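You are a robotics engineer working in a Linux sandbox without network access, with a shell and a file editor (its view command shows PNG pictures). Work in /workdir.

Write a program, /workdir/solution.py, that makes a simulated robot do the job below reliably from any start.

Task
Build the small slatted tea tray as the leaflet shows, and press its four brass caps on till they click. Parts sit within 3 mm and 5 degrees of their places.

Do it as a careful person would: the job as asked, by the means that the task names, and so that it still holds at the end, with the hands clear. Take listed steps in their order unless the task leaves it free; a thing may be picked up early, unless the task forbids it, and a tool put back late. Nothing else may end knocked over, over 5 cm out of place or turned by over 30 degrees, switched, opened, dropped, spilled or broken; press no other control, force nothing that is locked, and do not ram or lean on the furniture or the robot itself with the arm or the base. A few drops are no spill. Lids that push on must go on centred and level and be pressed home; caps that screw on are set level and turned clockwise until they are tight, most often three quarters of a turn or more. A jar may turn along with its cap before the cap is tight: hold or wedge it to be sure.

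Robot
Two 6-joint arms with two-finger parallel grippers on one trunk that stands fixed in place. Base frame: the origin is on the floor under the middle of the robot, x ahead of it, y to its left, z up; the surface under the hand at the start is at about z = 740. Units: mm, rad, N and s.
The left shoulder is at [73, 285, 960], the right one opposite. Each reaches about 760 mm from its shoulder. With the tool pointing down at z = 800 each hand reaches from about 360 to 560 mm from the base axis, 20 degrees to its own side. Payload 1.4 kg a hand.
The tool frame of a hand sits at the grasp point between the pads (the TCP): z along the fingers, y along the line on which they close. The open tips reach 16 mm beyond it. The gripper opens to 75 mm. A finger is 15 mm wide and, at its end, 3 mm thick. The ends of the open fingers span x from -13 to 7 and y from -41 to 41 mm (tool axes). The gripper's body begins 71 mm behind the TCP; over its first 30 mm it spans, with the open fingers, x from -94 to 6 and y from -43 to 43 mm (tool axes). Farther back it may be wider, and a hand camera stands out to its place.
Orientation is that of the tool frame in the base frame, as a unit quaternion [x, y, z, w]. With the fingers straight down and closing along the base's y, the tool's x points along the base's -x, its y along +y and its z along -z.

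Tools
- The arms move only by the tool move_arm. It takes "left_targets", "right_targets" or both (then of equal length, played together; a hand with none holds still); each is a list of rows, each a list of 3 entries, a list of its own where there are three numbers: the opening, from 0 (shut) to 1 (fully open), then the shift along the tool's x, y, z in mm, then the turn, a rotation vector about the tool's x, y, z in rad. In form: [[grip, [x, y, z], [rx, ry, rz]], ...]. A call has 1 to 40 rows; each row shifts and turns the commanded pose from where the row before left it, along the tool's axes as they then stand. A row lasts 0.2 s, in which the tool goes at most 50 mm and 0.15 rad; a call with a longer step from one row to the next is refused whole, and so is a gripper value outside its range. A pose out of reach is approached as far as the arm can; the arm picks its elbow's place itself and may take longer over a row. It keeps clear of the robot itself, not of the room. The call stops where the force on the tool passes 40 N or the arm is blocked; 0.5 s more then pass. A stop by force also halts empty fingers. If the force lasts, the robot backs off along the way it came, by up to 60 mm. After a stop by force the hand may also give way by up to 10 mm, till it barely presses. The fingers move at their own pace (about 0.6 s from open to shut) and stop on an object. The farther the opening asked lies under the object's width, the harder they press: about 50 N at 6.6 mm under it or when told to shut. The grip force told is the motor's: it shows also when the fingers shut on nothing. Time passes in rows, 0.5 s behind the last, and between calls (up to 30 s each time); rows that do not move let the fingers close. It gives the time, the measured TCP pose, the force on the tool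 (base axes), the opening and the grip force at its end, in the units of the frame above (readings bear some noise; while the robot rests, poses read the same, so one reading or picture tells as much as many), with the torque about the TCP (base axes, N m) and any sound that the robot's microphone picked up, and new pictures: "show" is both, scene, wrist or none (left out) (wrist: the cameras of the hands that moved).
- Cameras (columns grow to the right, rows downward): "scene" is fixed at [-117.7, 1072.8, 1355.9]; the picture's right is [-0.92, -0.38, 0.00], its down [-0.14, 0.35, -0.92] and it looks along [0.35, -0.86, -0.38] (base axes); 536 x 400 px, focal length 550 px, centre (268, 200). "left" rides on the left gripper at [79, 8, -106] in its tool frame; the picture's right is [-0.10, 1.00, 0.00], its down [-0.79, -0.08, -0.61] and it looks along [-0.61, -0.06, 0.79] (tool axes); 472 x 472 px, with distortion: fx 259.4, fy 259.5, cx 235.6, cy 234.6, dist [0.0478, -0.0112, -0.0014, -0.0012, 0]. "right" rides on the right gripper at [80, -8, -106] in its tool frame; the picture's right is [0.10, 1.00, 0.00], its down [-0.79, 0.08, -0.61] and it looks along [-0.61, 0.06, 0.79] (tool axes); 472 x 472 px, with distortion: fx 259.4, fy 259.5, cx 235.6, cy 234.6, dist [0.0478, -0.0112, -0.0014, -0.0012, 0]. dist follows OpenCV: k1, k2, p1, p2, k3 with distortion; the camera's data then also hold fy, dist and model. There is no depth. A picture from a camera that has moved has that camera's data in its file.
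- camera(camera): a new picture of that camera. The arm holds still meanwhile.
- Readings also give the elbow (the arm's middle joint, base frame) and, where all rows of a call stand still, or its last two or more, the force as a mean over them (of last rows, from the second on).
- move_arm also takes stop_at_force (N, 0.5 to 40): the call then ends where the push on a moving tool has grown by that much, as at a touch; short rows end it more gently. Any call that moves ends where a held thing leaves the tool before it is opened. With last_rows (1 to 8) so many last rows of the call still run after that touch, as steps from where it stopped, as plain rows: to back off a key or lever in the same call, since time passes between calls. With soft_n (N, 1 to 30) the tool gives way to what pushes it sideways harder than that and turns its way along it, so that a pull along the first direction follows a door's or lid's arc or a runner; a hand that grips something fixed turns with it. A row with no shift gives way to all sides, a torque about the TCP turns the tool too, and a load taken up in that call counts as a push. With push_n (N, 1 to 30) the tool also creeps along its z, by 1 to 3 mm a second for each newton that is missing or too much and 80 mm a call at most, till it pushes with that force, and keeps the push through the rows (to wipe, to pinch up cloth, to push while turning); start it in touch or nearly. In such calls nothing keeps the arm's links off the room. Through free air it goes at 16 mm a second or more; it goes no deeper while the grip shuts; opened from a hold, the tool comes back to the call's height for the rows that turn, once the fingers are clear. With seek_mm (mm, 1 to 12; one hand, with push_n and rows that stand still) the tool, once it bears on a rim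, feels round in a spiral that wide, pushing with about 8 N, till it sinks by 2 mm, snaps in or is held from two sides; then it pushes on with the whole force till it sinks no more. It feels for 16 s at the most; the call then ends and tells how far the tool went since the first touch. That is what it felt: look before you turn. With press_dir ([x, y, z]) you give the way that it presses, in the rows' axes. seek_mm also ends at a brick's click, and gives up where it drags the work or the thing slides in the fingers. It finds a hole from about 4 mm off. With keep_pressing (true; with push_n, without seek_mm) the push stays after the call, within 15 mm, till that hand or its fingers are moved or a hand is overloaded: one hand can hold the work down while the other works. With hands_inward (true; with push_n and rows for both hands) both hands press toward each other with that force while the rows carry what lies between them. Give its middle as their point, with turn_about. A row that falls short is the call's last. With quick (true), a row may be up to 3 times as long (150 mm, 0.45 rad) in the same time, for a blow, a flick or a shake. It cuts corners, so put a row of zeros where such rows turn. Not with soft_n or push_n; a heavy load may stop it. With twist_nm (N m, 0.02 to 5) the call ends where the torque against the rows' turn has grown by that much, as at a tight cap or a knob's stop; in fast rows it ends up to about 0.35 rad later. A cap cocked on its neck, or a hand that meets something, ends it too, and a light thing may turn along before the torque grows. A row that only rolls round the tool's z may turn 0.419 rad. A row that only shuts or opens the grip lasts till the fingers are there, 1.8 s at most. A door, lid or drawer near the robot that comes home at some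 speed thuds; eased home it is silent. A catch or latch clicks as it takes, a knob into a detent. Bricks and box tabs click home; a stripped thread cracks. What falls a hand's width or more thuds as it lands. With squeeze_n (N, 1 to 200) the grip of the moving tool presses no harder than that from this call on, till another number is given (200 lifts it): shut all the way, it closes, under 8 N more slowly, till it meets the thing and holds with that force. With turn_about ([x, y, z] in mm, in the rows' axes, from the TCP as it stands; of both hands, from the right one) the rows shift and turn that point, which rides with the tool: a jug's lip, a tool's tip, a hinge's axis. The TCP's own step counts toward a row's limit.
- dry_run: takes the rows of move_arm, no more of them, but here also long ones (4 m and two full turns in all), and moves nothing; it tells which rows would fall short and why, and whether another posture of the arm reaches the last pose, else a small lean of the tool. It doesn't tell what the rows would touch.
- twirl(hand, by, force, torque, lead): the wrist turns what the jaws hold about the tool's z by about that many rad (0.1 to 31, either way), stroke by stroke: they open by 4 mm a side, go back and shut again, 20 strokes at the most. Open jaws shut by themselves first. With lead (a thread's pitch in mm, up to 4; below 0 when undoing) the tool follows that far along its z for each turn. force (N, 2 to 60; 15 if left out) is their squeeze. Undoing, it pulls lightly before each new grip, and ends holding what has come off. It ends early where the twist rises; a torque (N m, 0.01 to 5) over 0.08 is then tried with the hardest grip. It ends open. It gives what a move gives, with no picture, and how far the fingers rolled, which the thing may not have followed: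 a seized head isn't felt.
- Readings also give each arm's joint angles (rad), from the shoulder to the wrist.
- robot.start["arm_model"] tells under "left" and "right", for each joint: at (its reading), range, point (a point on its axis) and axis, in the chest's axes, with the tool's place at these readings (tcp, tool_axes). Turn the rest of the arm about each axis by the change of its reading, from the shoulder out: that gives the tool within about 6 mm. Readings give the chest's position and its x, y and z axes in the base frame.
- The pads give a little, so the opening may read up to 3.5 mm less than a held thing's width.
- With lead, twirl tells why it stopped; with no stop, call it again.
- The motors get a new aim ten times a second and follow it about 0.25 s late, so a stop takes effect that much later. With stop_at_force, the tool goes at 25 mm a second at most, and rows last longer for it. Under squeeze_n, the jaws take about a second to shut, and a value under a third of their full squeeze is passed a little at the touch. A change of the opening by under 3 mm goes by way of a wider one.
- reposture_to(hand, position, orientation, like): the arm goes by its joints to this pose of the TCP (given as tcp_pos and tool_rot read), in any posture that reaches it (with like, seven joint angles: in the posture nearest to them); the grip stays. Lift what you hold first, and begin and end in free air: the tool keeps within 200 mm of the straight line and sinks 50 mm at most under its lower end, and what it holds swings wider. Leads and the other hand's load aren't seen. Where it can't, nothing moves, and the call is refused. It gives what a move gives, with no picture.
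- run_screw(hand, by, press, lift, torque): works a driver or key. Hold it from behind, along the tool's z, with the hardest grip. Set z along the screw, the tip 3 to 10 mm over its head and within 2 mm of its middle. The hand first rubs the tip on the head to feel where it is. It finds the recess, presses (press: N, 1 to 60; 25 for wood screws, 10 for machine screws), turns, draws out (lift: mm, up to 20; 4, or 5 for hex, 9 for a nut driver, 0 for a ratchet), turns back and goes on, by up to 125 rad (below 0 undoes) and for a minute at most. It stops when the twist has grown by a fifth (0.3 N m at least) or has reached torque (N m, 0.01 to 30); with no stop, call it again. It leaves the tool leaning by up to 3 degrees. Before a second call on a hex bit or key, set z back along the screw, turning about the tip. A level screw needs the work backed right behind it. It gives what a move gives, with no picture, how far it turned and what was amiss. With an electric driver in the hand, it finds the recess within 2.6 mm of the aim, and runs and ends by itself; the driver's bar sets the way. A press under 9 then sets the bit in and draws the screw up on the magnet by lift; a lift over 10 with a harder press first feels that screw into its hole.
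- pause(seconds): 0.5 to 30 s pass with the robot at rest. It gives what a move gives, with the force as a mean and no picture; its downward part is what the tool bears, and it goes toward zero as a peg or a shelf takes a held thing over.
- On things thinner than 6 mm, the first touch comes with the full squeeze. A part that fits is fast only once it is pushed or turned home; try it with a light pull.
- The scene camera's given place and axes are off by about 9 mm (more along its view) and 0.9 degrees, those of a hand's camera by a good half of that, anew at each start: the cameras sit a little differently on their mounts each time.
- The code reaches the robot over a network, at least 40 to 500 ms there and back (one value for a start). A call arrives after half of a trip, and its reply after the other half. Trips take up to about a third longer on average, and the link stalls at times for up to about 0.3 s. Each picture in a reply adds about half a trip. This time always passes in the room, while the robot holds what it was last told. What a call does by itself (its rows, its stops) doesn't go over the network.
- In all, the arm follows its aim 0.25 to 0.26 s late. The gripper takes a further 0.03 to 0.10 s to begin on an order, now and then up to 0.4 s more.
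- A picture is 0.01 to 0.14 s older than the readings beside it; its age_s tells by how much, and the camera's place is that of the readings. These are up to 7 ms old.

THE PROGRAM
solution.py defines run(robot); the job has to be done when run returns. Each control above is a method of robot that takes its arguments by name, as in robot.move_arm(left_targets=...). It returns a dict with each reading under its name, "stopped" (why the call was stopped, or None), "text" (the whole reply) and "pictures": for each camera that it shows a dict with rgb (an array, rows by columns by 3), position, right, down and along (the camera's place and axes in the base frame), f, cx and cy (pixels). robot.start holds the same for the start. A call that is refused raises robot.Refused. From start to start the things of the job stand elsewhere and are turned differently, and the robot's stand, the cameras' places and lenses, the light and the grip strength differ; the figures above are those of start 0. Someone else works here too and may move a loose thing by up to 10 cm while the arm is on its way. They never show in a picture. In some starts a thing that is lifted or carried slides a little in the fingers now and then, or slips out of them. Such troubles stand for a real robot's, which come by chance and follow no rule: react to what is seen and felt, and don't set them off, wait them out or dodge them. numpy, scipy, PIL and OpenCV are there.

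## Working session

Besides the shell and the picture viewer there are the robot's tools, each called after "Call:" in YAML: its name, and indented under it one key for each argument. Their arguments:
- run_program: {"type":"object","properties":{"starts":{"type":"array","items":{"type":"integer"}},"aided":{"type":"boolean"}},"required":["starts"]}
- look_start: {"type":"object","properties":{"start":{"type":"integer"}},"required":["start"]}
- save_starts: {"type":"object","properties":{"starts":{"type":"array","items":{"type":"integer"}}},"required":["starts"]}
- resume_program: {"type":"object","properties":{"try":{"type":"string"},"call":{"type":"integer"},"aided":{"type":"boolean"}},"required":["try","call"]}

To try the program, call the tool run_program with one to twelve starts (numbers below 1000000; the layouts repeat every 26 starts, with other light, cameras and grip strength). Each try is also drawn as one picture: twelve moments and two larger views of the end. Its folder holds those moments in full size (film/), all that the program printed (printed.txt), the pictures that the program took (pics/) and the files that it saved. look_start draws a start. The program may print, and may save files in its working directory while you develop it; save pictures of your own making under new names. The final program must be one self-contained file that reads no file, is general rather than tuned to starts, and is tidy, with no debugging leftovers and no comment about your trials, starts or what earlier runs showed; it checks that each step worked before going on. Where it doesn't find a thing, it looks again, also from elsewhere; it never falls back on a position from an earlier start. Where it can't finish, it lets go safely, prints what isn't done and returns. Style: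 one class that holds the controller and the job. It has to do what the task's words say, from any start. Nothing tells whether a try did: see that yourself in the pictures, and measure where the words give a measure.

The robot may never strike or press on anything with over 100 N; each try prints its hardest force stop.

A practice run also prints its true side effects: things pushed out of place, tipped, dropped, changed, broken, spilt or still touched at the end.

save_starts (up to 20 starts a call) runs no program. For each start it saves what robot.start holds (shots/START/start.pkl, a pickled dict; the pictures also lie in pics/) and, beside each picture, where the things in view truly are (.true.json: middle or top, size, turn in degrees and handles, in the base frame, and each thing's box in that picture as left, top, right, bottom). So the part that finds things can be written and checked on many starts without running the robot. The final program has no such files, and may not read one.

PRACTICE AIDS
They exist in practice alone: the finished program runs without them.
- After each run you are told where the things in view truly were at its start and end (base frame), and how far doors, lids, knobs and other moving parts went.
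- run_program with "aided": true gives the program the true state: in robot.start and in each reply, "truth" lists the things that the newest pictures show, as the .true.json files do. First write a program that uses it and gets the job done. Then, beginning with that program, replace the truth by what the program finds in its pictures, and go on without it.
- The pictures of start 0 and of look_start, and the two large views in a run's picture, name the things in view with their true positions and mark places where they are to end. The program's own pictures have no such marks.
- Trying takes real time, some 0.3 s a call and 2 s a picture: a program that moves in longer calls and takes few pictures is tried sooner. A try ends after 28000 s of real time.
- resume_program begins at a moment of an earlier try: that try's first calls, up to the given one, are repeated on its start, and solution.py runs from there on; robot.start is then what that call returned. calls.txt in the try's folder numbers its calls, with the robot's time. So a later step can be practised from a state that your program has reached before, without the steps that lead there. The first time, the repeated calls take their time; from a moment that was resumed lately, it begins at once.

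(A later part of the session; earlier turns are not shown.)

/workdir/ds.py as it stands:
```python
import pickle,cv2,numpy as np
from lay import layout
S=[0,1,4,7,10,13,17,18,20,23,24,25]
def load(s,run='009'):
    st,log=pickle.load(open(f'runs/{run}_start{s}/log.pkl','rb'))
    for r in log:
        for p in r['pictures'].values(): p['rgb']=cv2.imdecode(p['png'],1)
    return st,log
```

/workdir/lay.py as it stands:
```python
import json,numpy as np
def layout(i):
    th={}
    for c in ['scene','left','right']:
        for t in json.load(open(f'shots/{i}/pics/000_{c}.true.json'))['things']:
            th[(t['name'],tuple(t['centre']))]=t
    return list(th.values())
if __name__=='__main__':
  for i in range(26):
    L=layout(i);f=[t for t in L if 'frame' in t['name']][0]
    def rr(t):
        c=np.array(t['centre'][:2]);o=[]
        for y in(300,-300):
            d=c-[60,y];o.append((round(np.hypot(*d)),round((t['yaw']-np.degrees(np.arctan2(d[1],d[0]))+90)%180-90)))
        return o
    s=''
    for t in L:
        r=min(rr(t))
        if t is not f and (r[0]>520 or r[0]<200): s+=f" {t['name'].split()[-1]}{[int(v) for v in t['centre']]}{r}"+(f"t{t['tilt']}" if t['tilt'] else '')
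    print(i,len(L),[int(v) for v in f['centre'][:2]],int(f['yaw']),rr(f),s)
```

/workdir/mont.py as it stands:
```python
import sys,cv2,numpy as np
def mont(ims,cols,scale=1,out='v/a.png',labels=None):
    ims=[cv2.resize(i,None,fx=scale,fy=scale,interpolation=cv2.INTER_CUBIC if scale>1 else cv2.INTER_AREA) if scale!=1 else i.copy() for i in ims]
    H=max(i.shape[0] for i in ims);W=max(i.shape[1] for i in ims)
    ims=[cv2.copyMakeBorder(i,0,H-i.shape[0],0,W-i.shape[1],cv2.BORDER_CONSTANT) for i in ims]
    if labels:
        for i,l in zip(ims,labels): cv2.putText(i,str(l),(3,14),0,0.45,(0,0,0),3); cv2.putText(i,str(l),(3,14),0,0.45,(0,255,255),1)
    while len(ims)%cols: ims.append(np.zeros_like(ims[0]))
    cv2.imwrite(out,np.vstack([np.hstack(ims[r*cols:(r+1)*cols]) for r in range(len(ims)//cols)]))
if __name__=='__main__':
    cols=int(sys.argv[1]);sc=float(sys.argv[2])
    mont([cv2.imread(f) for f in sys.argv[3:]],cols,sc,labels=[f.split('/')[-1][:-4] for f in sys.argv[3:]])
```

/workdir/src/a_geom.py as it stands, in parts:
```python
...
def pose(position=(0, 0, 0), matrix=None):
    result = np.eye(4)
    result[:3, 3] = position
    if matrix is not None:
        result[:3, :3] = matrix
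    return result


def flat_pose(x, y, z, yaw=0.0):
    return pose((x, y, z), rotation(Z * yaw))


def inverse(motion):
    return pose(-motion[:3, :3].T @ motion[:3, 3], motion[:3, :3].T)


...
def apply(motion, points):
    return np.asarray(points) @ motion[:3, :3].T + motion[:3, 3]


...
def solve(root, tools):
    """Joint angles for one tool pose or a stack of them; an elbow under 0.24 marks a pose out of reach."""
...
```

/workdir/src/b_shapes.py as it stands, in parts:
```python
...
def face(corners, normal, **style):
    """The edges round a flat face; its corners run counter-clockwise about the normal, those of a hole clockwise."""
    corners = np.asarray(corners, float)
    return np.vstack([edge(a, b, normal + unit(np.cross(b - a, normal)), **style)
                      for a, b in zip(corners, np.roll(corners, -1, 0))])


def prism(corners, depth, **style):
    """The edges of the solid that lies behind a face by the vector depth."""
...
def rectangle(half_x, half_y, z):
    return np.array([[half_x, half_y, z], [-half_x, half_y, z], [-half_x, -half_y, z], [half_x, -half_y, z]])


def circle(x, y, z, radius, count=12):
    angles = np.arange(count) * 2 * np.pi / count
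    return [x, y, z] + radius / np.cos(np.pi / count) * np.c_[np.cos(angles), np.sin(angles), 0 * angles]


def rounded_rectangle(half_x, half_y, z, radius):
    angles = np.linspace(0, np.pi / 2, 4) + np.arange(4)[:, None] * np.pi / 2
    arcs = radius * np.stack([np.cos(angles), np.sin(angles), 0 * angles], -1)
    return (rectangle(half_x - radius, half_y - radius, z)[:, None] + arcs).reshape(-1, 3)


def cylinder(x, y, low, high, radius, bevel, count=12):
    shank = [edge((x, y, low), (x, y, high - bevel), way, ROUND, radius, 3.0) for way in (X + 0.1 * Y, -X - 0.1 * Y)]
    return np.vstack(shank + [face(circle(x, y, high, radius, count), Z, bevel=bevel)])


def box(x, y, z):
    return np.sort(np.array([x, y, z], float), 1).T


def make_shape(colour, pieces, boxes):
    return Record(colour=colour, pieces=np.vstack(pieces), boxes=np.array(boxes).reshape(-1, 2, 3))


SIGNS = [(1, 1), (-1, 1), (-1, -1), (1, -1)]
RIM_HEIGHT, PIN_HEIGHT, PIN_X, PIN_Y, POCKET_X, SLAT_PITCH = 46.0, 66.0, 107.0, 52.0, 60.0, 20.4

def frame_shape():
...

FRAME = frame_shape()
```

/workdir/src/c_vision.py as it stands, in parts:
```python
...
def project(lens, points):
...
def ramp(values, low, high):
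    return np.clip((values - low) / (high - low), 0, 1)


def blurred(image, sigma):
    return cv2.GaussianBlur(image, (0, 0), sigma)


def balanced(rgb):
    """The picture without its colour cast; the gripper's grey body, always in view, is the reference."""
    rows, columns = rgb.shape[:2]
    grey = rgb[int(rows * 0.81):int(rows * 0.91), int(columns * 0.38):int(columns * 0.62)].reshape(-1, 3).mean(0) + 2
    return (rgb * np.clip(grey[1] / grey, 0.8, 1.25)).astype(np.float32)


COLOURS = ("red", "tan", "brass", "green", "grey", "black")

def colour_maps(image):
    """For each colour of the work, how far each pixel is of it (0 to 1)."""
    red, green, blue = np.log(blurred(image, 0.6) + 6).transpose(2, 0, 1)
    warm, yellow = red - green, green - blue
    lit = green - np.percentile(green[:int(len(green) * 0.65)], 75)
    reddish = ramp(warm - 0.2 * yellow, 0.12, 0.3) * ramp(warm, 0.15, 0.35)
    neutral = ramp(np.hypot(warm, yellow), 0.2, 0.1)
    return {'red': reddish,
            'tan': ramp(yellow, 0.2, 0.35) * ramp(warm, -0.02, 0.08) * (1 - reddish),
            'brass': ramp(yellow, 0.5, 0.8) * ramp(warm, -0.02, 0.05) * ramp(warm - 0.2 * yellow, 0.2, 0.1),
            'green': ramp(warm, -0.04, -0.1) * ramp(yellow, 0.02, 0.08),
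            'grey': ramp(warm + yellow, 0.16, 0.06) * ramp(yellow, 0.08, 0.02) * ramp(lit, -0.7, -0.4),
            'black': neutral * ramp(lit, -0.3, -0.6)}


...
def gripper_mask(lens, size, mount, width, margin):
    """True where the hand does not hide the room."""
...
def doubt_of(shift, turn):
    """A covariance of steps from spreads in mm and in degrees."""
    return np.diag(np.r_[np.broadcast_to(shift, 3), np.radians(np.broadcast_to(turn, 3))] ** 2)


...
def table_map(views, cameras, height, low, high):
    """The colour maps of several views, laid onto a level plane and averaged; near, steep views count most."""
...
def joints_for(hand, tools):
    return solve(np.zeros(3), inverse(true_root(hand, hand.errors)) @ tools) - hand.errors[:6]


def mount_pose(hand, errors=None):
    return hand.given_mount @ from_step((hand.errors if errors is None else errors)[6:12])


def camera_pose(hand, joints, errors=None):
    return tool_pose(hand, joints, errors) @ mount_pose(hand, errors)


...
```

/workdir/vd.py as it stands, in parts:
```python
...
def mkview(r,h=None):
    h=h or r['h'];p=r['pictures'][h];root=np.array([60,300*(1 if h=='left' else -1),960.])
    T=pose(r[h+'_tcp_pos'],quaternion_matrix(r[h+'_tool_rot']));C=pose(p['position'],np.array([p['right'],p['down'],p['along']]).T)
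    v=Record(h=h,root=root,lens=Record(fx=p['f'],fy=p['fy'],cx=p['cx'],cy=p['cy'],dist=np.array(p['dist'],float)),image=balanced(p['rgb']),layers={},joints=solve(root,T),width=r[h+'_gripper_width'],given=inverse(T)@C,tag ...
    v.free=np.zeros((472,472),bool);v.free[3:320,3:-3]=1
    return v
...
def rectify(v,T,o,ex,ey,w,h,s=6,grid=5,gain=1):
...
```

Call:
run_program:
  starts: [18]
  aided: true

```text
start 18: the program ran to its end; ended at 98 s after 100 calls; force stops 0; side effects: none; picture: runs/010_start18/film.png
truly, at the start (base frame, mm): tea tray frame middle [547.0, -38.0, 773.0], turned 90.0 degrees; small drip pan middle [536.0, -413.0, 759.0], turned 87.0 degrees; tray slat middle [304.0, 292.0, 755.0], turned -82.0 degrees; tray slat middle [358.0, 220.0, 755.0], turned -90.0 degrees; tray slat middle [401.0, 220.0, 755.0], turned -90.0 degrees; tray slat middle [444.0, 220.0, 755.0], turned -90.0 degrees; tray slat middle [487.0, 220.0, 755.0], turned -90.0 degrees; tray slat middle [530.0, 220.0, 755.0], turned -90.0 degrees; notched bearer middle [582.0, 224.0, 757.0], turned 81.0 degrees; end rail middle [433.0, -310.0, 754.0], turned -90.0 degrees; notched bearer middle [665.0, 255.0, 754.0], turned -59.0 degrees; end rail middle [374.0, -82.0, 746.0], turned 51.0 degrees; brass cap middle [557.0, -207.0, 755.0], turned 57.0 degrees; brass cap middle [283.0, -12.0, 747.0], turned 66.0 degrees; brass cap middle [379.0, -462.0, 748.0], turned -171.0 degrees; brass cap middle [290.0, -284.0, 747.0], turned -135.0 degrees
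truly, at the end (base frame, mm): tea tray frame middle [547.0, -38.0, 773.0], turned 90.0 degrees; small drip pan middle [536.0, -413.0, 759.0], turned 87.0 degrees; tray slat middle [304.0, 292.0, 755.0], turned -82.0 degrees; tray slat middle [358.0, 220.0, 755.0], turned -90.0 degrees; tray slat middle [401.0, 220.0, 755.0], turned -90.0 degrees; tray slat middle [444.0, 220.0, 755.0], turned -90.0 degrees; tray slat middle [487.0, 220.0, 755.0], turned -90.0 degrees; tray slat middle [530.0, 220.0, 755.0], turned -90.0 degrees; notched bearer middle [582.0, 224.0, 757.0], turned 81.0 degrees; end rail middle [433.0, -310.0, 754.0], turned -90.0 degrees; notched bearer middle [665.0, 255.0, 754.0], turned -59.0 degrees; end rail middle [374.0, -82.0, 746.0], turned 51.0 degrees; brass cap middle [557.0, -207.0, 755.0], turned 57.0 degrees; brass cap middle [283.0, -12.0, 747.0], turned 66.0 degrees; brass cap middle [379.0, -462.0, 748.0], turned -171.0 degrees; brass cap middle [290.0, -284.0, 747.0], turned -135.0 degrees
3 770.9] [-1.3, 0.5, 0.3] [ -31.7   66.5 -208.5   62.   -26.7  -27.1]
750 [  8.4 -28.2 768.1] [0.2, 0.6, 0.4] [ -31.7   60.8 -205.7   66.7  -27.4  -27.2]
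745 [  7.  -27.6 757.6] [1.7, -1.1, 2.1] [ -32.2   47.8 -156.8   37.1  -27.3  -26.7]
740 [  6.6 -27.1 757.1] [0.9, 0.2, 2.3] [ -31.6   37.5 -153.7   46.3  -27.9  -26.7]
735 [  6.5 -27.  756.7] [1.4, 0.5, 4.8] [ -31.6   26.7 -150.    53.4  -27.9  -26.8]
730 [  6.4 -27.  756.2] [-3.9, 4.7, 4.1] [ -31.7   16.6 -147.6   61.1  -27.9  -26.7]
725 [  6.4 -27.3 756.1] [-4.7, 3.5, 5.2] [ -32.2   11.4 -156.6   75.2  -27.8  -26.2]
720 [  6.5 -27.5 756. ] [-0.2, -0.1, 7.5] [ -32.4    6.4 -166.    89.6  -27.8  -26. ]
725 [  6.4 -27.3 756.3] [-0.9, 1.7, 6.5] [ -32.2   11.4 -157.3   76.   -27.8  -26.2]
735 [  6.5 -26.8 757.1] [2.5, -2.0, 4.1] [ -31.3   24.1 -146.4   52.4  -27.9  -27.1]
745 [  6.2 -26.6 757.6] [0.6, -1.2, 2.1] [ -31.3   31.2 -122.9   21.8  -27.9  -27.1]
755 [  4.6 -25.5 759.4] [1.6, -0.9, -1.0] [ -31.5   57.9 -143.3   26.2  -27.1  -27.1]
770 [  3.5 -24.2 772.1] [-2.6, 1.3, -0.5] [ -30.3   45.3 -108.     5.5  -27.8  -26.3]
790 [  1.4 -21.9 787.5] [-0.8, -0.3, -1.4] [-29.3  43.  -84.3  -7.2 -26.5 -27.5]
 stopped in row 14 (right hand): the force on the tool changed by as much as was asked; the commanded pose now lies on the row's line, as far along as the tool got
time_s: 93.8
left_tcp_pos: [259.2, 412.9, 952.1]
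left_tool_rot: [-0.251, 0.968, -0.006, 0.001]
left_contact_force: [-0.3, 0.5, 0.1]
left_moment: [0.01, 0.01, 0.03]
left_gripper_width: 0.4
left_grip_force: 42.7
left_joint angles: [-0.522, 0.01, 0.0, 1.927, 1.206, 1.559, -0.014]
left_elbow: [82.3, 310.8, 1226.0]
right_tcp_pos: [476.8, -586.6, 757.8]
right_tool_rot: [0.275, 0.961, -0.023, 0.028]
righ
[475.7, -586.8, 757.8] [5.3, -1.8, 1.4]
[474.1, -584.4, 757.6] [-3.6, 2.4, -0.8]
[473.5, -584.4, 765.1] [6.1, -3.6, -2.2]
[473.0, -584.1, 773.6] [4.1, -2.2, -2.0]
time_s: 98.2
left_tcp_pos: [259.3, 412.9, 952.0]
left_tool_rot: [-0.251, 0.968, -0.006, 0.001]
left_contact_force: [0.8, 0.1, 1.6]
left_moment: [0.0, -0.04, -0.01]
left_gripper_width: 0.4
left_grip_force: 43.4
left_joint angles: [-0.522, 0.01, 0.0, 1.927, 1.204, 1.559, -0.014]
left_elbow: [82.3, 310.8, 1226.0]
right_tcp_pos: [468.4, -563.5, 792.6]
right_tool_rot: [0.252, 0.968, -0.006, -0.002]
right_contact_force: [4.1, -3.2, -1.4]
right_moment: [-0.05, -0.02, -0.04]
right_gripper_width: 0.2
right_grip_force: 45.9
right_joint angles: [-0.564, 1.36, 0.0, 0.38, 1.4, 1.583, -0.054]
right_elbow: [
```

```bash
cd /workdir && head -42 runs/010_start18/printed.txt | cut -c1-500
```

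```text
dict_keys(['stopped', 'text', 'taken', 'truth', 'pictures'])
dict_keys(['stopped', 'text', 'taken', 'truth', 'pictures'])
dict_keys(['stopped', 'text', 'taken', 'truth', 'pictures'])
dict_keys(['stopped', 'text', 'taken', 'truth', 'pictures'])
dict_keys(['stopped', 'text', 'taken', 'truth', 'pictures'])
dict_keys(['stopped', 'text', 'taken', 'truth', 'pictures'])
dict_keys(['stopped', 'text', 'taken', 'truth', 'pictures'])
dict_keys(['stopped', 'text', 'taken', 'truth', 'pictures'])
dict_keys(['stopped', 'text', 'taken', 'truth', 'pictures'])
dict_keys(['stopped', 'text', 'taken', 'truth', 'pictures'])
fast
[[  0.    1.4   2.7   4.    5.4   6.7   8.1   9.4  10.8  12.1  13.5]
 [-24.1 -24.1 -21.6 -20.  -20.3 -19.  -19.6 -19.1 -17.8 -26.8 -25.3]
 [ 30.9  22.1  17.2  13.7  14.4  11.9  12.2  11.1   8.6  27.   23.6]
 [-24.6 -21.7 -19.3 -17.4 -17.7 -16.5 -16.2 -15.7 -14.5 -26.6 -24.7]]
dict_keys(['stopped', 'text', 'taken', 'truth', 'pictures'])
dict_keys(['stopped', 'text', 'taken', 'truth', 'pictures'])
dict_keys(['stopped', 'text', 'taken', 'truth', 'pictures'])
dict_keys(['stopped', 'text', 'taken', 'truth', 'pictures'])
dict_keys(['stopped', 'text', 'taken', 'truth', 'pictures'])
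dict_keys(['stopped', 'text', 'taken', 'truth', 'pictures'])
dict_keys(['stopped', 'text', 'taken', 'truth', 'pictures'])
dict_keys(['stopped', 'text', 'taken', 'truth', 'pictures'])
dict_keys(['stopped', 'text', 'taken', 'truth', 'pictures'])
dict_keys(['stopped', 'text', 'taken', 'truth', 'pictures'])
fast back
[[  0.    1.3   2.7   4.    5.4   6.8   8.1   9.6  10.9  12.3  13.6]
 [ 33.8  34.7  34.2  34.   33.6  33.4  31.8  31.2  30.9  30.7  31.3]
 [-33.8 -26.8 -25.9 -25.6 -24.9 -24.6 -22.5 -21.7 -20.8 -20.5 -22.4]
 [ 26.1  25.6  25.3  25.1  24.9  24.8  24.3  24.   23.5  23.3  26. ]]
dict_keys(['stopped', 'text', 'taken', 'truth', 'pictures'])
dict_keys(['stopped', 'text', 'taken', 'truth', 'pictures'])
dict_keys(['stopped', 'text', 'taken', 'truth', 'pictures'])
dict_keys(['stopped', 'text', 'taken', 'truth', 'pictures'])
dict_keys(['stopped', 'text', 'taken', 'truth', 'pictures'])
dict_keys(['stopped', 'text', 'taken', 'truth', 'pictures'])
smooth8
[[  0.    1.3   2.7   4.1   5.4   6.8   8.2]
 [-31.7 -24.3 -21.6 -22.9 -22.2 -21.8 -20.5]
 [ 39.2  38.4  32.9  27.3  25.2  24.2  21.9]
 [-38.6 -27.9 -25.  -24.1 -22.6 -22.2 -21. ]]
dict_keys(['stopped', 'text', 'taken', 'truth', 'pictures'])
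```

```bash
cd /workdir && grep -v dict_keys runs/010_start18/printed.txt | sed -n 16,32p | cut -c1-700; cat > t5.py <<'E'
exec(open('vd.py').read())
for s in S:
    st,log=load(s)
    for h in('left','right'):
        L=np.array([(r['q']-r['cmd'])*1e3 for r in log if r['h']==h and r['tag'] in('cal','survey')]);Fo=np.array([r[h+'_contact_force'] for r in log if r['h']==h and r['tag'] in('cal','survey')])
        print(s,h[0],L.mean(0).round(),L.std(0).round(),np.linalg.norm(Fo,axis=1).mean().round(1))
E
python3 t5.py
```

```text
smooth14
[[  0.    1.3   2.7   4.1   5.4   6.8   8.2]
 [ 20.6  18.7  18.7  19.6  19.5  19.5  19.3]
 [-22.3  -7.8  -7.8 -10.1 -10.  -10.  -10.1]
 [ 10.2  10.8  10.8  13.5  13.5  13.5  13.8]]
{'stopped': None, 'text': "left hand would fall short: row 2 (row 2: the arm can't take that pose from this posture; short by 269.0 mm and 0.0 rad; no clear posture reaches the last pose from here)", 'left hand would fall short': "row 2 (row 2: the arm can't take that pose from this posture; short by 269.0 mm and 0.0 rad; no clear posture reaches the last pose from here)", 'truth': [{'name': 'tea tray frame', 'centre': [547.0, -38.0, 773.0], 'size': [228.0, 152.0, 66.0], 'yaw': 90.0, 'tilt': 0, 'foot_top_z': [740.0, 806.0]}, {'name': 'small drip pan', 'centre': [536.0, -413.0, 759.0], 'size': [197.0, 125.0, 23.0], 'yaw': 87.0, 'tilt': 0, 'foot_top_z': [748.0, 771.0]}, {'name': 'tray slat', '
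790 [  3.2 -24.2 799.6] [-2.2, 3.0, 0.5] [-31.3  21.2 -90.5   1.8 -26.7 -29.7]
785 [  5.5 -25.8 801.9] [-2.0, 0.9, 1.1] [ -31.3   27.4 -133.2   25.8  -26.8  -29.5]
780 [  5.7 -25.8 796.5] [-0.8, 0.4, 1.0] [ -30.8   27.2 -131.    25.6  -27.4  -28.1]
775 [  7.3 -27.1 796. ] [1.2, -0.6, 0.5] [ -31.3   27.5 -150.2   36.3  -26.8  -27.5]
770 [  6.2 -26.7 788.3] [1.1, -0.2, 0.8] [ -31.8   16.8 -117.1   20.2  -26.7  -27. ]
765 [  6.6 -26.9 780.5] [-2.1, 2.5, 0.0] [ -31.3   38.5 -149.6   34.8  -28.   -27.5]
760 [  7.8 -27.6 775. ] [-2.1, 1.9, 1.0] [ -31.4   54.3 -179.9   47.4  -27.4  -27.5]
755 [  8.7 -28.3 770.9] [-1.3, 0.5, 0.3] [ -31.7   66.5 -208.5   62.   -26.7  -27.1]
750 [  8.4 -28.2 768.1] [0.2, 0.6, 0.4] [ -31.7   60.8 -205.7   66.7  -27.4  -27.2]
745 [  7.  -27.6 757.6] [1.7, -1.1, 2.1] [ -32.2   47.8 -156.8   37.1  -27.3  -26.7]
740 [  6.6 -27.1 757.1] [0.9, 0.2, 2.3] [ -31.6   37.5 -153.7   46.3  -27.9  -26.7]
0 l [ -4.  -7.   1.   5. -10.  -4.] [ 3.  6. 14.  6.  2.  4.] 3.1
0 r [ -3. -13.   2.   6. -10.  -7.] [ 2. 11. 18.  7.  2.  2.] 2.8
1 l [ -5. -10.  -2.   7.  -7.  -6.] [ 2.  6. 13.  6.  2.  2.] 3.3
1 r [ -5. -15.   9.   4. -10.  -8.] [ 2.  7. 14.  7.  3.  3.] 3.3
4 l [ -5. -13.   6.   3. -10.  -7.] [ 2.  6. 11.  7.  2.  2.] 3.8
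4 r [ -5. -11.   0.   7.  -8.  -9.] [ 2.  7. 15.  9.  2.  3.] 3.1
7 l [ -5. -10.  -2.  10. -10.  -5.] [ 3.  9. 15.  7.  3.  3.] 2.3
7 r [ -6. -14.   7.   6. -11.  -7.] [ 2.  6. 10.  7.  2.  3.] 2.9
10 l [ -4.  -9.  -2.   7. -10.  -5.] [ 2.  6. 10.  6.  3.  2.] 3.1
10 r [ -6. -15.   6.   6.  -6.  -8.] [ 1.  7. 10.  7.  3.  2.] 2.6
13 l [-6. -9.  1.  7. -8. -5.] [3. 5. 7. 6. 3. 4.] 2.8
13 r [ -6. -14.   6.   5.  -8.  -7.] [ 2.  7. 14.  8.  2.  1.] 3.0
17 l [ -6. -11.   4.   4.  -8.  -6.] [ 2. 11. 20. 11.  2.  2.] 4.3
17 r [ -5. -13.   9.   1. -10.  -5.] [ 2. 10. 19. 11.  3.  2.] 4.5
18 l [ -6.  -8.   1.   4. -10.  -7.] [ 3. 11. 23. 11.  3.  3.] 4.5
18 r [ -4. -11.   4.   5. -11.  -8.] [2. 6. 9. 6. 3. 2.] 3.5
20 l [ -7.  -9.   3.   6. -11.  -8.] [ 1.  7. 13.  8.  2.  3.] 4.0
20 r [ -6. -14.   7.   6.  -7.  -5.] [2. 6. 9. 7. 2. 3.] 2.7
23 l [ -6. -13.   5.   3.  -9.  -8.] [ 2.  7. 14.  9.  3.  2.] 3.0
23 r [ -6. -16.  12.   2.  -9.  -6.] [ 1.  9. 16. 10.  2.  2.] 2.5
24 l [ -4. -12.   3.   5. -10.  -5.] [ 2.  8. 15. 10.  3.  3.] 3.6
24 r [ -5. -15.   9.   4.  -6.  -8.] [ 2.  6. 10.  5.  3.  2.] 3.1
25 l [-5. -7. -4.  5. -8. -7.] [2. 9. 9. 7. 2. 2.] 3.4
25 r [ -5. -15.   9.   4.  -8.  -7.] [ 2.  7. 12.  9.  2.  2.] 2.2
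```

```bash
cd /workdir && ls runs/010_start18/pics | grep left.png | head -40 | tr '\n' ' '; cat > t5.py <<'E'
exec(open('vd.py').read())
import glob,json
C=pickle.load(open('cal009.pkl','rb'));hands,val=C[18];H=hands[0]
Fp=flat_pose(val[-3],val[-2],val[-4],val[-1])
for i,fn in enumerate(sorted(glob.glob('runs/010_start18/pics/*left.png'))[1:]):
    if i not in(0,1,2,8,9,10,11,12,19,20,21,26,27): continue
    p=json.load(open(fn[:-4]+'.json'));rgb=cv2.imread(fn)[...,::-1]
    Cm=pose(p['position'],np.array([p['right'],p['down'],p['along']]).T);q=solve(H.root,Cm@inverse(H.given_mount))
    v=Record(lens=Record(fx=p['f'],fy=p['fy'],cx=p['cx'],cy=p['cy'],dist=np.array(p['dist'],float)),image=balanced(rgb),layers={})
    v.free=gripper_mask(v.lens,(472,472),mount_pose(H),0,3)
    f=fit(v,FRAME,inverse(camera_pose(H,q))@Fp,doubt_of(15,4));T=Fp@inverse(f.place)@inverse(mount_pose(H))
    print(fn[-12:],round(f.support,2),(q*1e3).round(),((joints_for(H,T)-q)*1e3).round(),p.get('age_s'))
E
python3 t5.py; python3 -c "
from ds import *
for s in (18,24,17,0): print([r['pictures'][r['h']]['age_s'] for r in load(s)[1] if r['tag']=='cal'])"
```

```text
000_left.png 005_left.png 007_left.png 009_left.png 012_left.png 014_left.png 016_left.png 018_left.png 021_left.png 023_left.png 025_left.png 029_left.png 031_left.png 033_left.png 035_left.png 038_left.png 040_left.png 042_left.png 044_left.png 047_left.png 049_left.png 052_left.png 055_left.png 057_left.png 059_left.png 062_left.png 064_left.png 068_left.png 070_left.png 072_left.png 074_left.png 077_left.png 079_left.png 005_left.png 0.92 [-533. 1068.  528. 1148.  -28.  843.] [-1. 13. 79. 13. -1. -2.] 0.05
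007_left.png 0.89 [-533. 1069.  518. 1149.  -28.  843.] [ -1. -39.  78. -39.   2.  -1.] 0.037
009_left.png 0.89 [-533. 1069.  517. 1149.  -28.  843.] [ -0. -42.  83. -42.   2.  -1.] 0.027
023_left.png 0.87 [-532. 1071.  514. 1150.  -28.  844.] [ -1. -44.  89. -46.   3.  -1.] 0.048
025_left.png 0.88 [-532. 1069.  517. 1149.  -28.  844.] [ -1. -43.  86. -45.   3.  -1.] 0.048
029_left.png 0.96 [-586.  543. 1501.  541.    8.  821.] [  2.   3. -82.   6.   0.  -4.] 0.051
031_left.png 0.94 [-585.  543. 1508.  542.    7.  821.] [-1. -0.  2. -2.  2. -3.] 0.028
033_left.png 0.94 [-585.  542. 1509.  542.    7.  821.] [-1. -0.  3. -2.  2. -3.] 0.028
049_left.png 0.94 [-584.  540. 1513.  540.    8.  822.] [-2.  1. -1.  1.  4. -1.] 0.052
052_left.png 0.89 [-535. 1066.  543. 1139.   -9.  844.] [ 0. 10. 65.  9.  2. -3.] 0.054
055_left.png 0.9 [-535. 1071.  531. 1144.   -9.  844.] [  0. -33.  67. -34.   5.  -2.] 0.037
068_left.png 0.95 [-574.  530. 1515.  527.    7.  838.] [ 5.  0. -0.  1.  3. -1.] 0.031
070_left.png 0.94 [-575.  528. 1527.  527.   10.  835.] [ 5.  0.  1. -1.  3. -1.] 0.048
[0.046, 0.023, 0.052, 0.025, 0.043, 0.039, 0.044, 0.046, 0.032, 0.033, 0.04, 0.049, 0.054, 0.04, 0.027, 0.045]
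[0.046, 0.052, 0.028, 0.048, 0.042, 0.029, 0.047, 0.033, 0.032, 0.026, 0.032, 0.044, 0.041, 0.034, 0.03, 0.028]
[0.036, 0.046, 0.038, 0.016, 0.027, 0.018, 0.02, 0.022, 0.043, 0.046, 0.039, 0.044, 0.033, 0.046, 0.034, 0.035]
[0.044, 0.022, 0.034, 0.037, 0.014, 0.017, 0.017, 0.039, 0.04, 0.019, 0.03, 0.032, 0.045, 0.023, 0.025, 0.036]
```

```bash
cd /workdir
cat >> vd.py <<'E'
def truepose(t):
    T=flat_pose(*t['centre'],np.radians(t['yaw']));return T@pose((0,0,-t['size'][2]/2))
def views(s,tags=('survey','cal','fingers')):
    hands,val=pickle.load(open('cal009.pkl','rb'))[s];A=[]
    for r in load(s)[1]:
        if r['tag'] in tags:
            v=mkview(r);v.hand=hands[r['h']=='right'];v.free=gripper_mask(v.lens,(472,472),mount_pose(v.hand),v.width,3);v.camera=camera_pose(v.hand,v.joints);A.append(v)
    return A
E
cat > t5.py <<'E'
exec(open('vd.py').read())
Cs={'bearer':[],'pan':[],'rail':[],'cap':[]}
for s in S:
    A=views(s)
    for t in layout(s):
        k=t['name'].split()[-1]
        if k not in Cs or (t['tilt'] and k!='cap'): continue
        T=truepose(t)
        for v in A:
            g=inverse(v.camera)@T;e=inverse(g)[:3,3];u=project(v.lens,apply(g,[[x*t['size'][0]/2,0,8] for x in(-1,-.5,0,.5,1)]))
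            if (u>5).all() and (u<465).all() and v.free[u[:,1].astype(int),u[:,0].astype(int)].all() and g[2,3]>30:
                v.layers={};Cs[k].append((g[2,3]/np.linalg.norm(e)*0+1/np.linalg.norm(e)**2,e,Record(image=v.image.astype(np.uint8),lens=v.lens),g,t['tilt']))
    for k in Cs: Cs[k]=sorted(Cs[k],key=lambda c:-c[0]*(abs(c[1][1]) if k=='bearer' else 1 + 2*(c[4]>0)))[:12]
ims=[]
for _,e,v,g,_ in Cs['bearer'][:3]:
    print(e);sg=np.sign(e[1]);ims.append(rectify(v,g,(-75,5*sg,30),X,-Z,150,40,s=4.5,grid=10,gain=1.3))
for _,e,v,g,_ in Cs['rail'][:1]:
    print(e);ims.append(rectify(v,g,(-80,20,12),X,-Y,150,40,s=4.5,grid=10,gain=1.8))
mont(ims,2,out='v/b.png');ims=[]
for _,e,v,g,_ in Cs['pan'][:2]:
    print(e);ims.append(rectify(v,g,(-110,70,14),X,-Y,220,140,s=3.07,grid=10,gain=2))
mont(ims,2,out='v/c.png');ims=[]
for _,e,v,g,t in Cs['cap'][:9]:
    u=project(v.lens,g[:3,3]).astype(int);print(e,t,end=' ');ims.append(cv2.resize(cv2.getRectSubPix(v.image[...,::-1],(40,40),(float(u[0]),float(u[1]))),(150,150),interpolation=cv2.INTER_CUBIC))
cv2.imwrite('v/a.png',np.vstack([cv2.imread('v/b.png')[:,:1350],cv2.imread('v/c.png')[:,:1350],np.hstack(ims)]))
E
python3 t5.py
```

```text
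[-103.69  210.55  195.08]
[  17.55 -285.    217.06]
[-43.12 274.79 220.82]
[  2.23 -73.47 246.89]
[151.91 -18.93 256.71]
[152.12 -18.64 256.63]
[-149.49  -37.8   222.16] 180 [-189.66   31.97  212.75] 180 [-73.29  81.07 267.73] 180 [111.06 -99.76 254.9 ] 180 [110.98 -99.72 255.03] 180 [-78.92 -32.6  298.66] 90 [ 65.78  -1.41 308.33] 90 [ 19.96  98.21 309.99] 90 [ 92.28 -96.41 302.37] 180 
```

View /workdir/v/a.png

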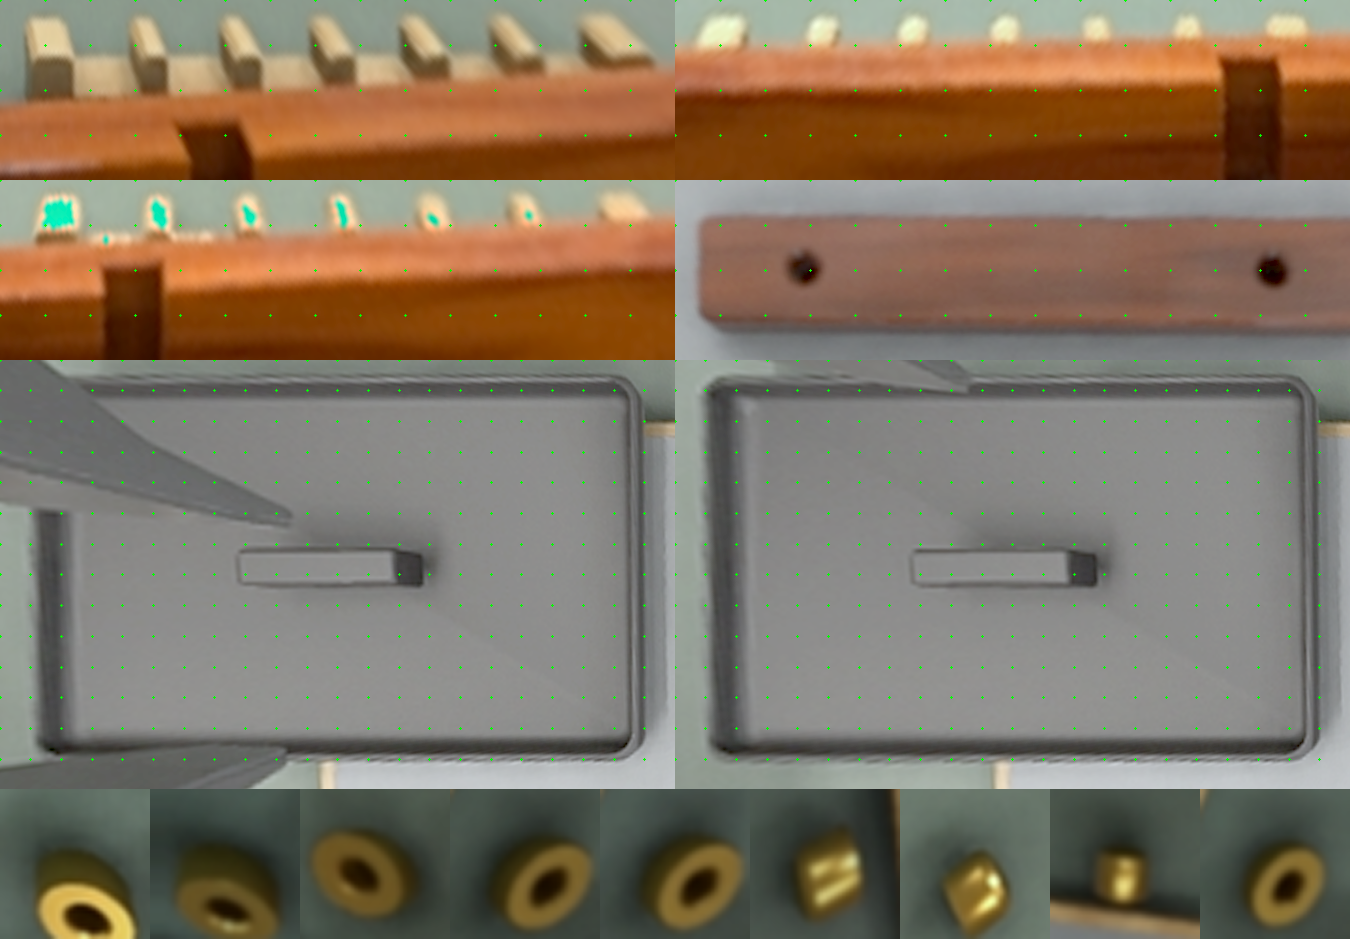

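```bash
cd /workdir && python3 - <<'E'
s=open('src/b_shapes.py').read()
s=s.replace("46.0, 66.0, 107.0, 52.0, 60.0, 20.4","46.0, 66.0, 107.0, 52.0, 60.0, 20.29")
s=s.replace("FRAME = frame_shape()\n",'''def pan_shape():
    rim = rounded_rectangle(98.5, 62.5, 14, 7)
    return make_shape('black', [face(rim, Z, spacing=8.0), face(rim[::-1] - 14 * Z, -Z, spacing=8.0),
                                prism(rectangle(25, 6, 23), -Z * 17, spacing=3.0)],
                      [box((-25, 25), (-6, 6), (0, 23)), box((-96, 96), (-60, 60), (0.5, 6))])


def bearer_shape():
    profile, boxes = [(-69.5, 0), (69.5, 0), (69.5, 18)], [box((-69.5, 69.5), (-5, 5), (0, 8))]
    for middle in (2.5 - np.arange(6)) * SLAT_PITCH:
        profile += [(middle + x, z) for x, z in ((8.7, 18), (7.5, 16.5), (7.5, 8), (-7.5, 8), (-7.5, 16.5), (-8.7, 18))]
    for middle in (3 - np.arange(7)) * SLAT_PITCH:
        boxes.append(box((middle - 2.4, middle + 2.4), (-5, 5), (0, 17.5)))
    corners = np.insert(np.array(profile + [(-69.5, 18)]), 1, -5, axis=1)
    return make_shape('tan', [prism(corners, Y * 10, bevel=0.3, spacing=4.0)], boxes)


def rail_shape():
    holes = [face(circle(x, 0, 12, 3.6, 8)[::-1], Z, bevel=0.2) for x in (PIN_Y, -PIN_Y)]
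    return make_shape('red', [prism(rectangle(76, 12, 12), -Z * 12, bevel=1.0, spacing=4.0)] + holes,
                      [box((-76, 76), (-12, 12), (0, 12))])


def slat_shape():
    return make_shape('red', [prism(rectangle(99, 7, 14), -Z * 14, bevel=0.8, spacing=4.0)],
                      [box((-99, 99), (-7, 7), (0, 14))])


def cap_shape():
    return make_shape('brass', [cylinder(0, 0, 0, 14, 8.0, 3.0, 16), face(circle(0, 0, 0, 8.0, 16)[::-1], -Z, bevel=0.3)],
                      [box((-5.5, 5.5), (-5.5, 5.5), (0.5, 13))])


SHAPES = {'frame': frame_shape(), 'pan': pan_shape(), 'bearer': bearer_shape(), 'slat': slat_shape(),
          'rail': rail_shape(), 'cap': cap_shape()}
SIZES = {'frame': (228, 152, 46), 'pan': (197, 125, 23), 'bearer': (139, 10, 18), 'slat': (198, 14, 14),
         'rail': (152, 24, 12), 'cap': (16, 16, 14)}
''')
open('src/b_shapes.py','w').write(s)
s=open('src/c_vision.py').read()
s=s.replace('"grey", "black")','"grey", "black", "white")').replace("""            'black': neutral * ramp(lit, -0.3, -0.6)}""","""            'black': neutral * ramp(lit, -0.3, -0.6),
            'white': neutral * ramp(lit, 0.0, 0.2)}""")
open('src/c_vision.py','w').write(s)
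E
echo "FRAME=SHAPES['frame']" >> vd.py
cat > t5.py <<'E'
exec(open('vd.py').read())
import sys
PAL={'red':(0,0,255),'tan':(0,200,255),'brass':(255,0,255),'green':(0,130,0),'grey':(200,120,60),'black':(70,70,70),'white':(255,255,255)}
def paint(L): return np.clip(sum(L[k][...,None]*np.array(c) for k,c in PAL.items()),0,255).astype(np.uint8)
ims=[]
for s in [int(a) for a in sys.argv[1:]]:
    A=views(s,('survey',));g=table_map(A,[v.camera for v in A],750,(100,-700),(900,600))
    ims.append(paint(g.layers).transpose(1,0,2)[::-1,::-1])
mont(ims,3,.8)
E
python3 t5.py 0 4 13 17 23 25
```

```text
(no output)
```

View /workdir/v/a.png

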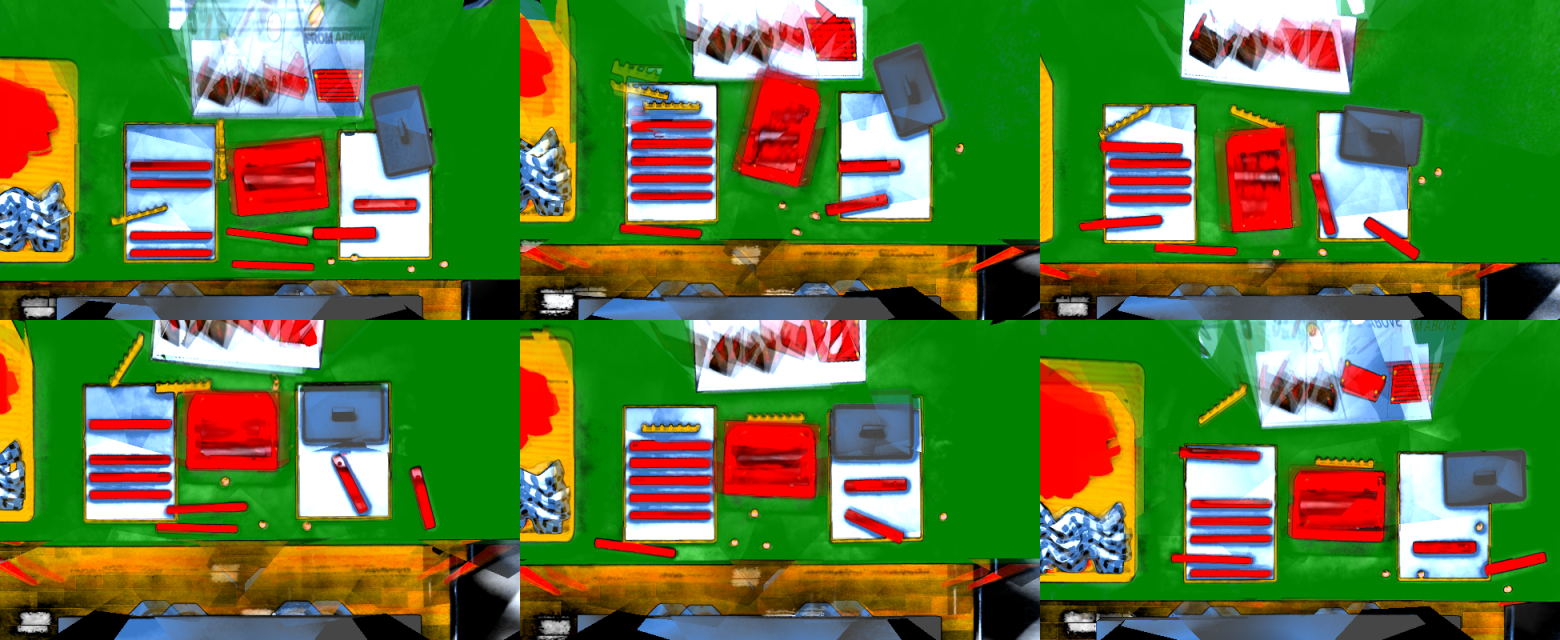

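```bash
cd /workdir && cat > t5.py <<'E'
exec(open('vd.py').read())
D={}
for s in S:
    A=views(s);L=layout(s)
    for v in A:
        r,g,b=np.log(blurred(v.image,.6)+6).transpose(2,0,1);m=(colour_maps(v.image)['green']>.9)&v.free
        if m.sum()<3000: D.setdefault('nogreen',[]).append(np.zeros((1,4)));continue
        body=np.log(v.image[382:430,180:292,1].mean()+6)
        F=np.stack([r-g,g-b,g-np.percentile(g[m],60),g-body],-1)
        def add(k,T,P):
            I=apply(inverse(v.camera)@T,P);u=project(v.lens,I);ok=(I[:,2]>50)&(u>3).all(1)&(u<468).all(1)&(v.camera[2,3]-750>.72*np.linalg.norm(I,axis=1));u=u[ok].round().astype(int);u=u[v.free[u[:,1],u[:,0]]]
            D.setdefault(k,[]).append(F[u[:,1],u[:,0]])
        for t in L:
            k=t['name'].split()[-1];T=truepose(t)
            if t['tilt']: continue
            if k=='slat':
                add(k,T,[[x,0,14] for x in range(-80,81,20)])
                if t['yaw']==-90 and t['centre'][2]==755 and t['centre'][1]%50==20: add('board',T,[[x,0,0] for x in(-106,106)])
            if k=='rail': add(k,T,[[x,0,12] for x in(-65,-35,-15,15,35,65)])
            if k=='pan': add(k,T,[[x,y,6] for x in range(-80,81,40) for y in(-35,35)])
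            if k=='cap': add(k,T,[[0,0,10]])
            if k=='bearer': add(k,T,[[x*20.3,0,8] for x in np.arange(-2.5,3)])
            if k=='frame':
                add(k,T,[[x,y,46] for x in(-107,107) for y in(-30,0,30)]);add('floor',T,[[x,y,10] for x in(-50,0,50) for y in(-20,20)])
                add('leaf',np.eye(4),[[t['centre'][0]+160,t['centre'][1]+y,760] for y in range(-100,100,20)])
        add('table',np.eye(4),[[x,-620,740] for x in range(400,700,30)])
for k,a in D.items():
    a=np.vstack(a);print(k.ljust(7),len(a),*[np.percentile(a[:,i],[3,50,97]) for i in range(4)])
E
python3 t5.py
```

```text
frame   958 [0.25 0.62 0.72] [0.12 0.6  1.07] [-0.61 -0.2   0.33] [0.32 0.78 1.41]
floor   1143 [0.11 0.46 0.66] [0.03 0.2  0.43] [-0.87 -0.46  0.31] [0.09 0.57 1.4 ]
leaf    463 [-0.15 -0.    0.18] [0.01 0.07 0.26] [-0.52  0.24  0.61] [0.51 1.26 1.77]
pan     356 [-0.01  0.01  0.03] [-0.02  0.01  0.03] [-0.92 -0.4  -0.19] [-0.07  0.42  1.  ]
slat    2512 [0.22 0.61 0.71] [0.13 0.62 1.12] [-0.46 -0.19  0.35] [0.34 0.7  1.31]
board   528 [-0.04  0.01  0.55] [-0.04  0.01  0.44] [-0.41  0.09  0.34] [0.46 0.97 1.44]
bearer  423 [-0.03  0.16  0.21] [0.17 0.33 0.42] [-0.51  0.22  0.51] [0.34 1.16 1.55]
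rail    582 [0.09 0.49 0.69] [0.06 0.23 0.49] [-0.99 -0.64  0.39] [-0.2   0.24  1.17]
cap     209 [0.02 0.2  0.26] [0.35 0.78 0.92] [-0.44  0.    0.68] [0.46 0.9  1.67]
table   108 [-0.15 -0.13 -0.05] [0.05 0.1  0.12] [-0.45 -0.04  0.01] [0.25 0.8  1.46]
nogreen 6 [0. 0. 0.] [0. 0. 0.] [0. 0. 0.] [0. 0. 0.]
```

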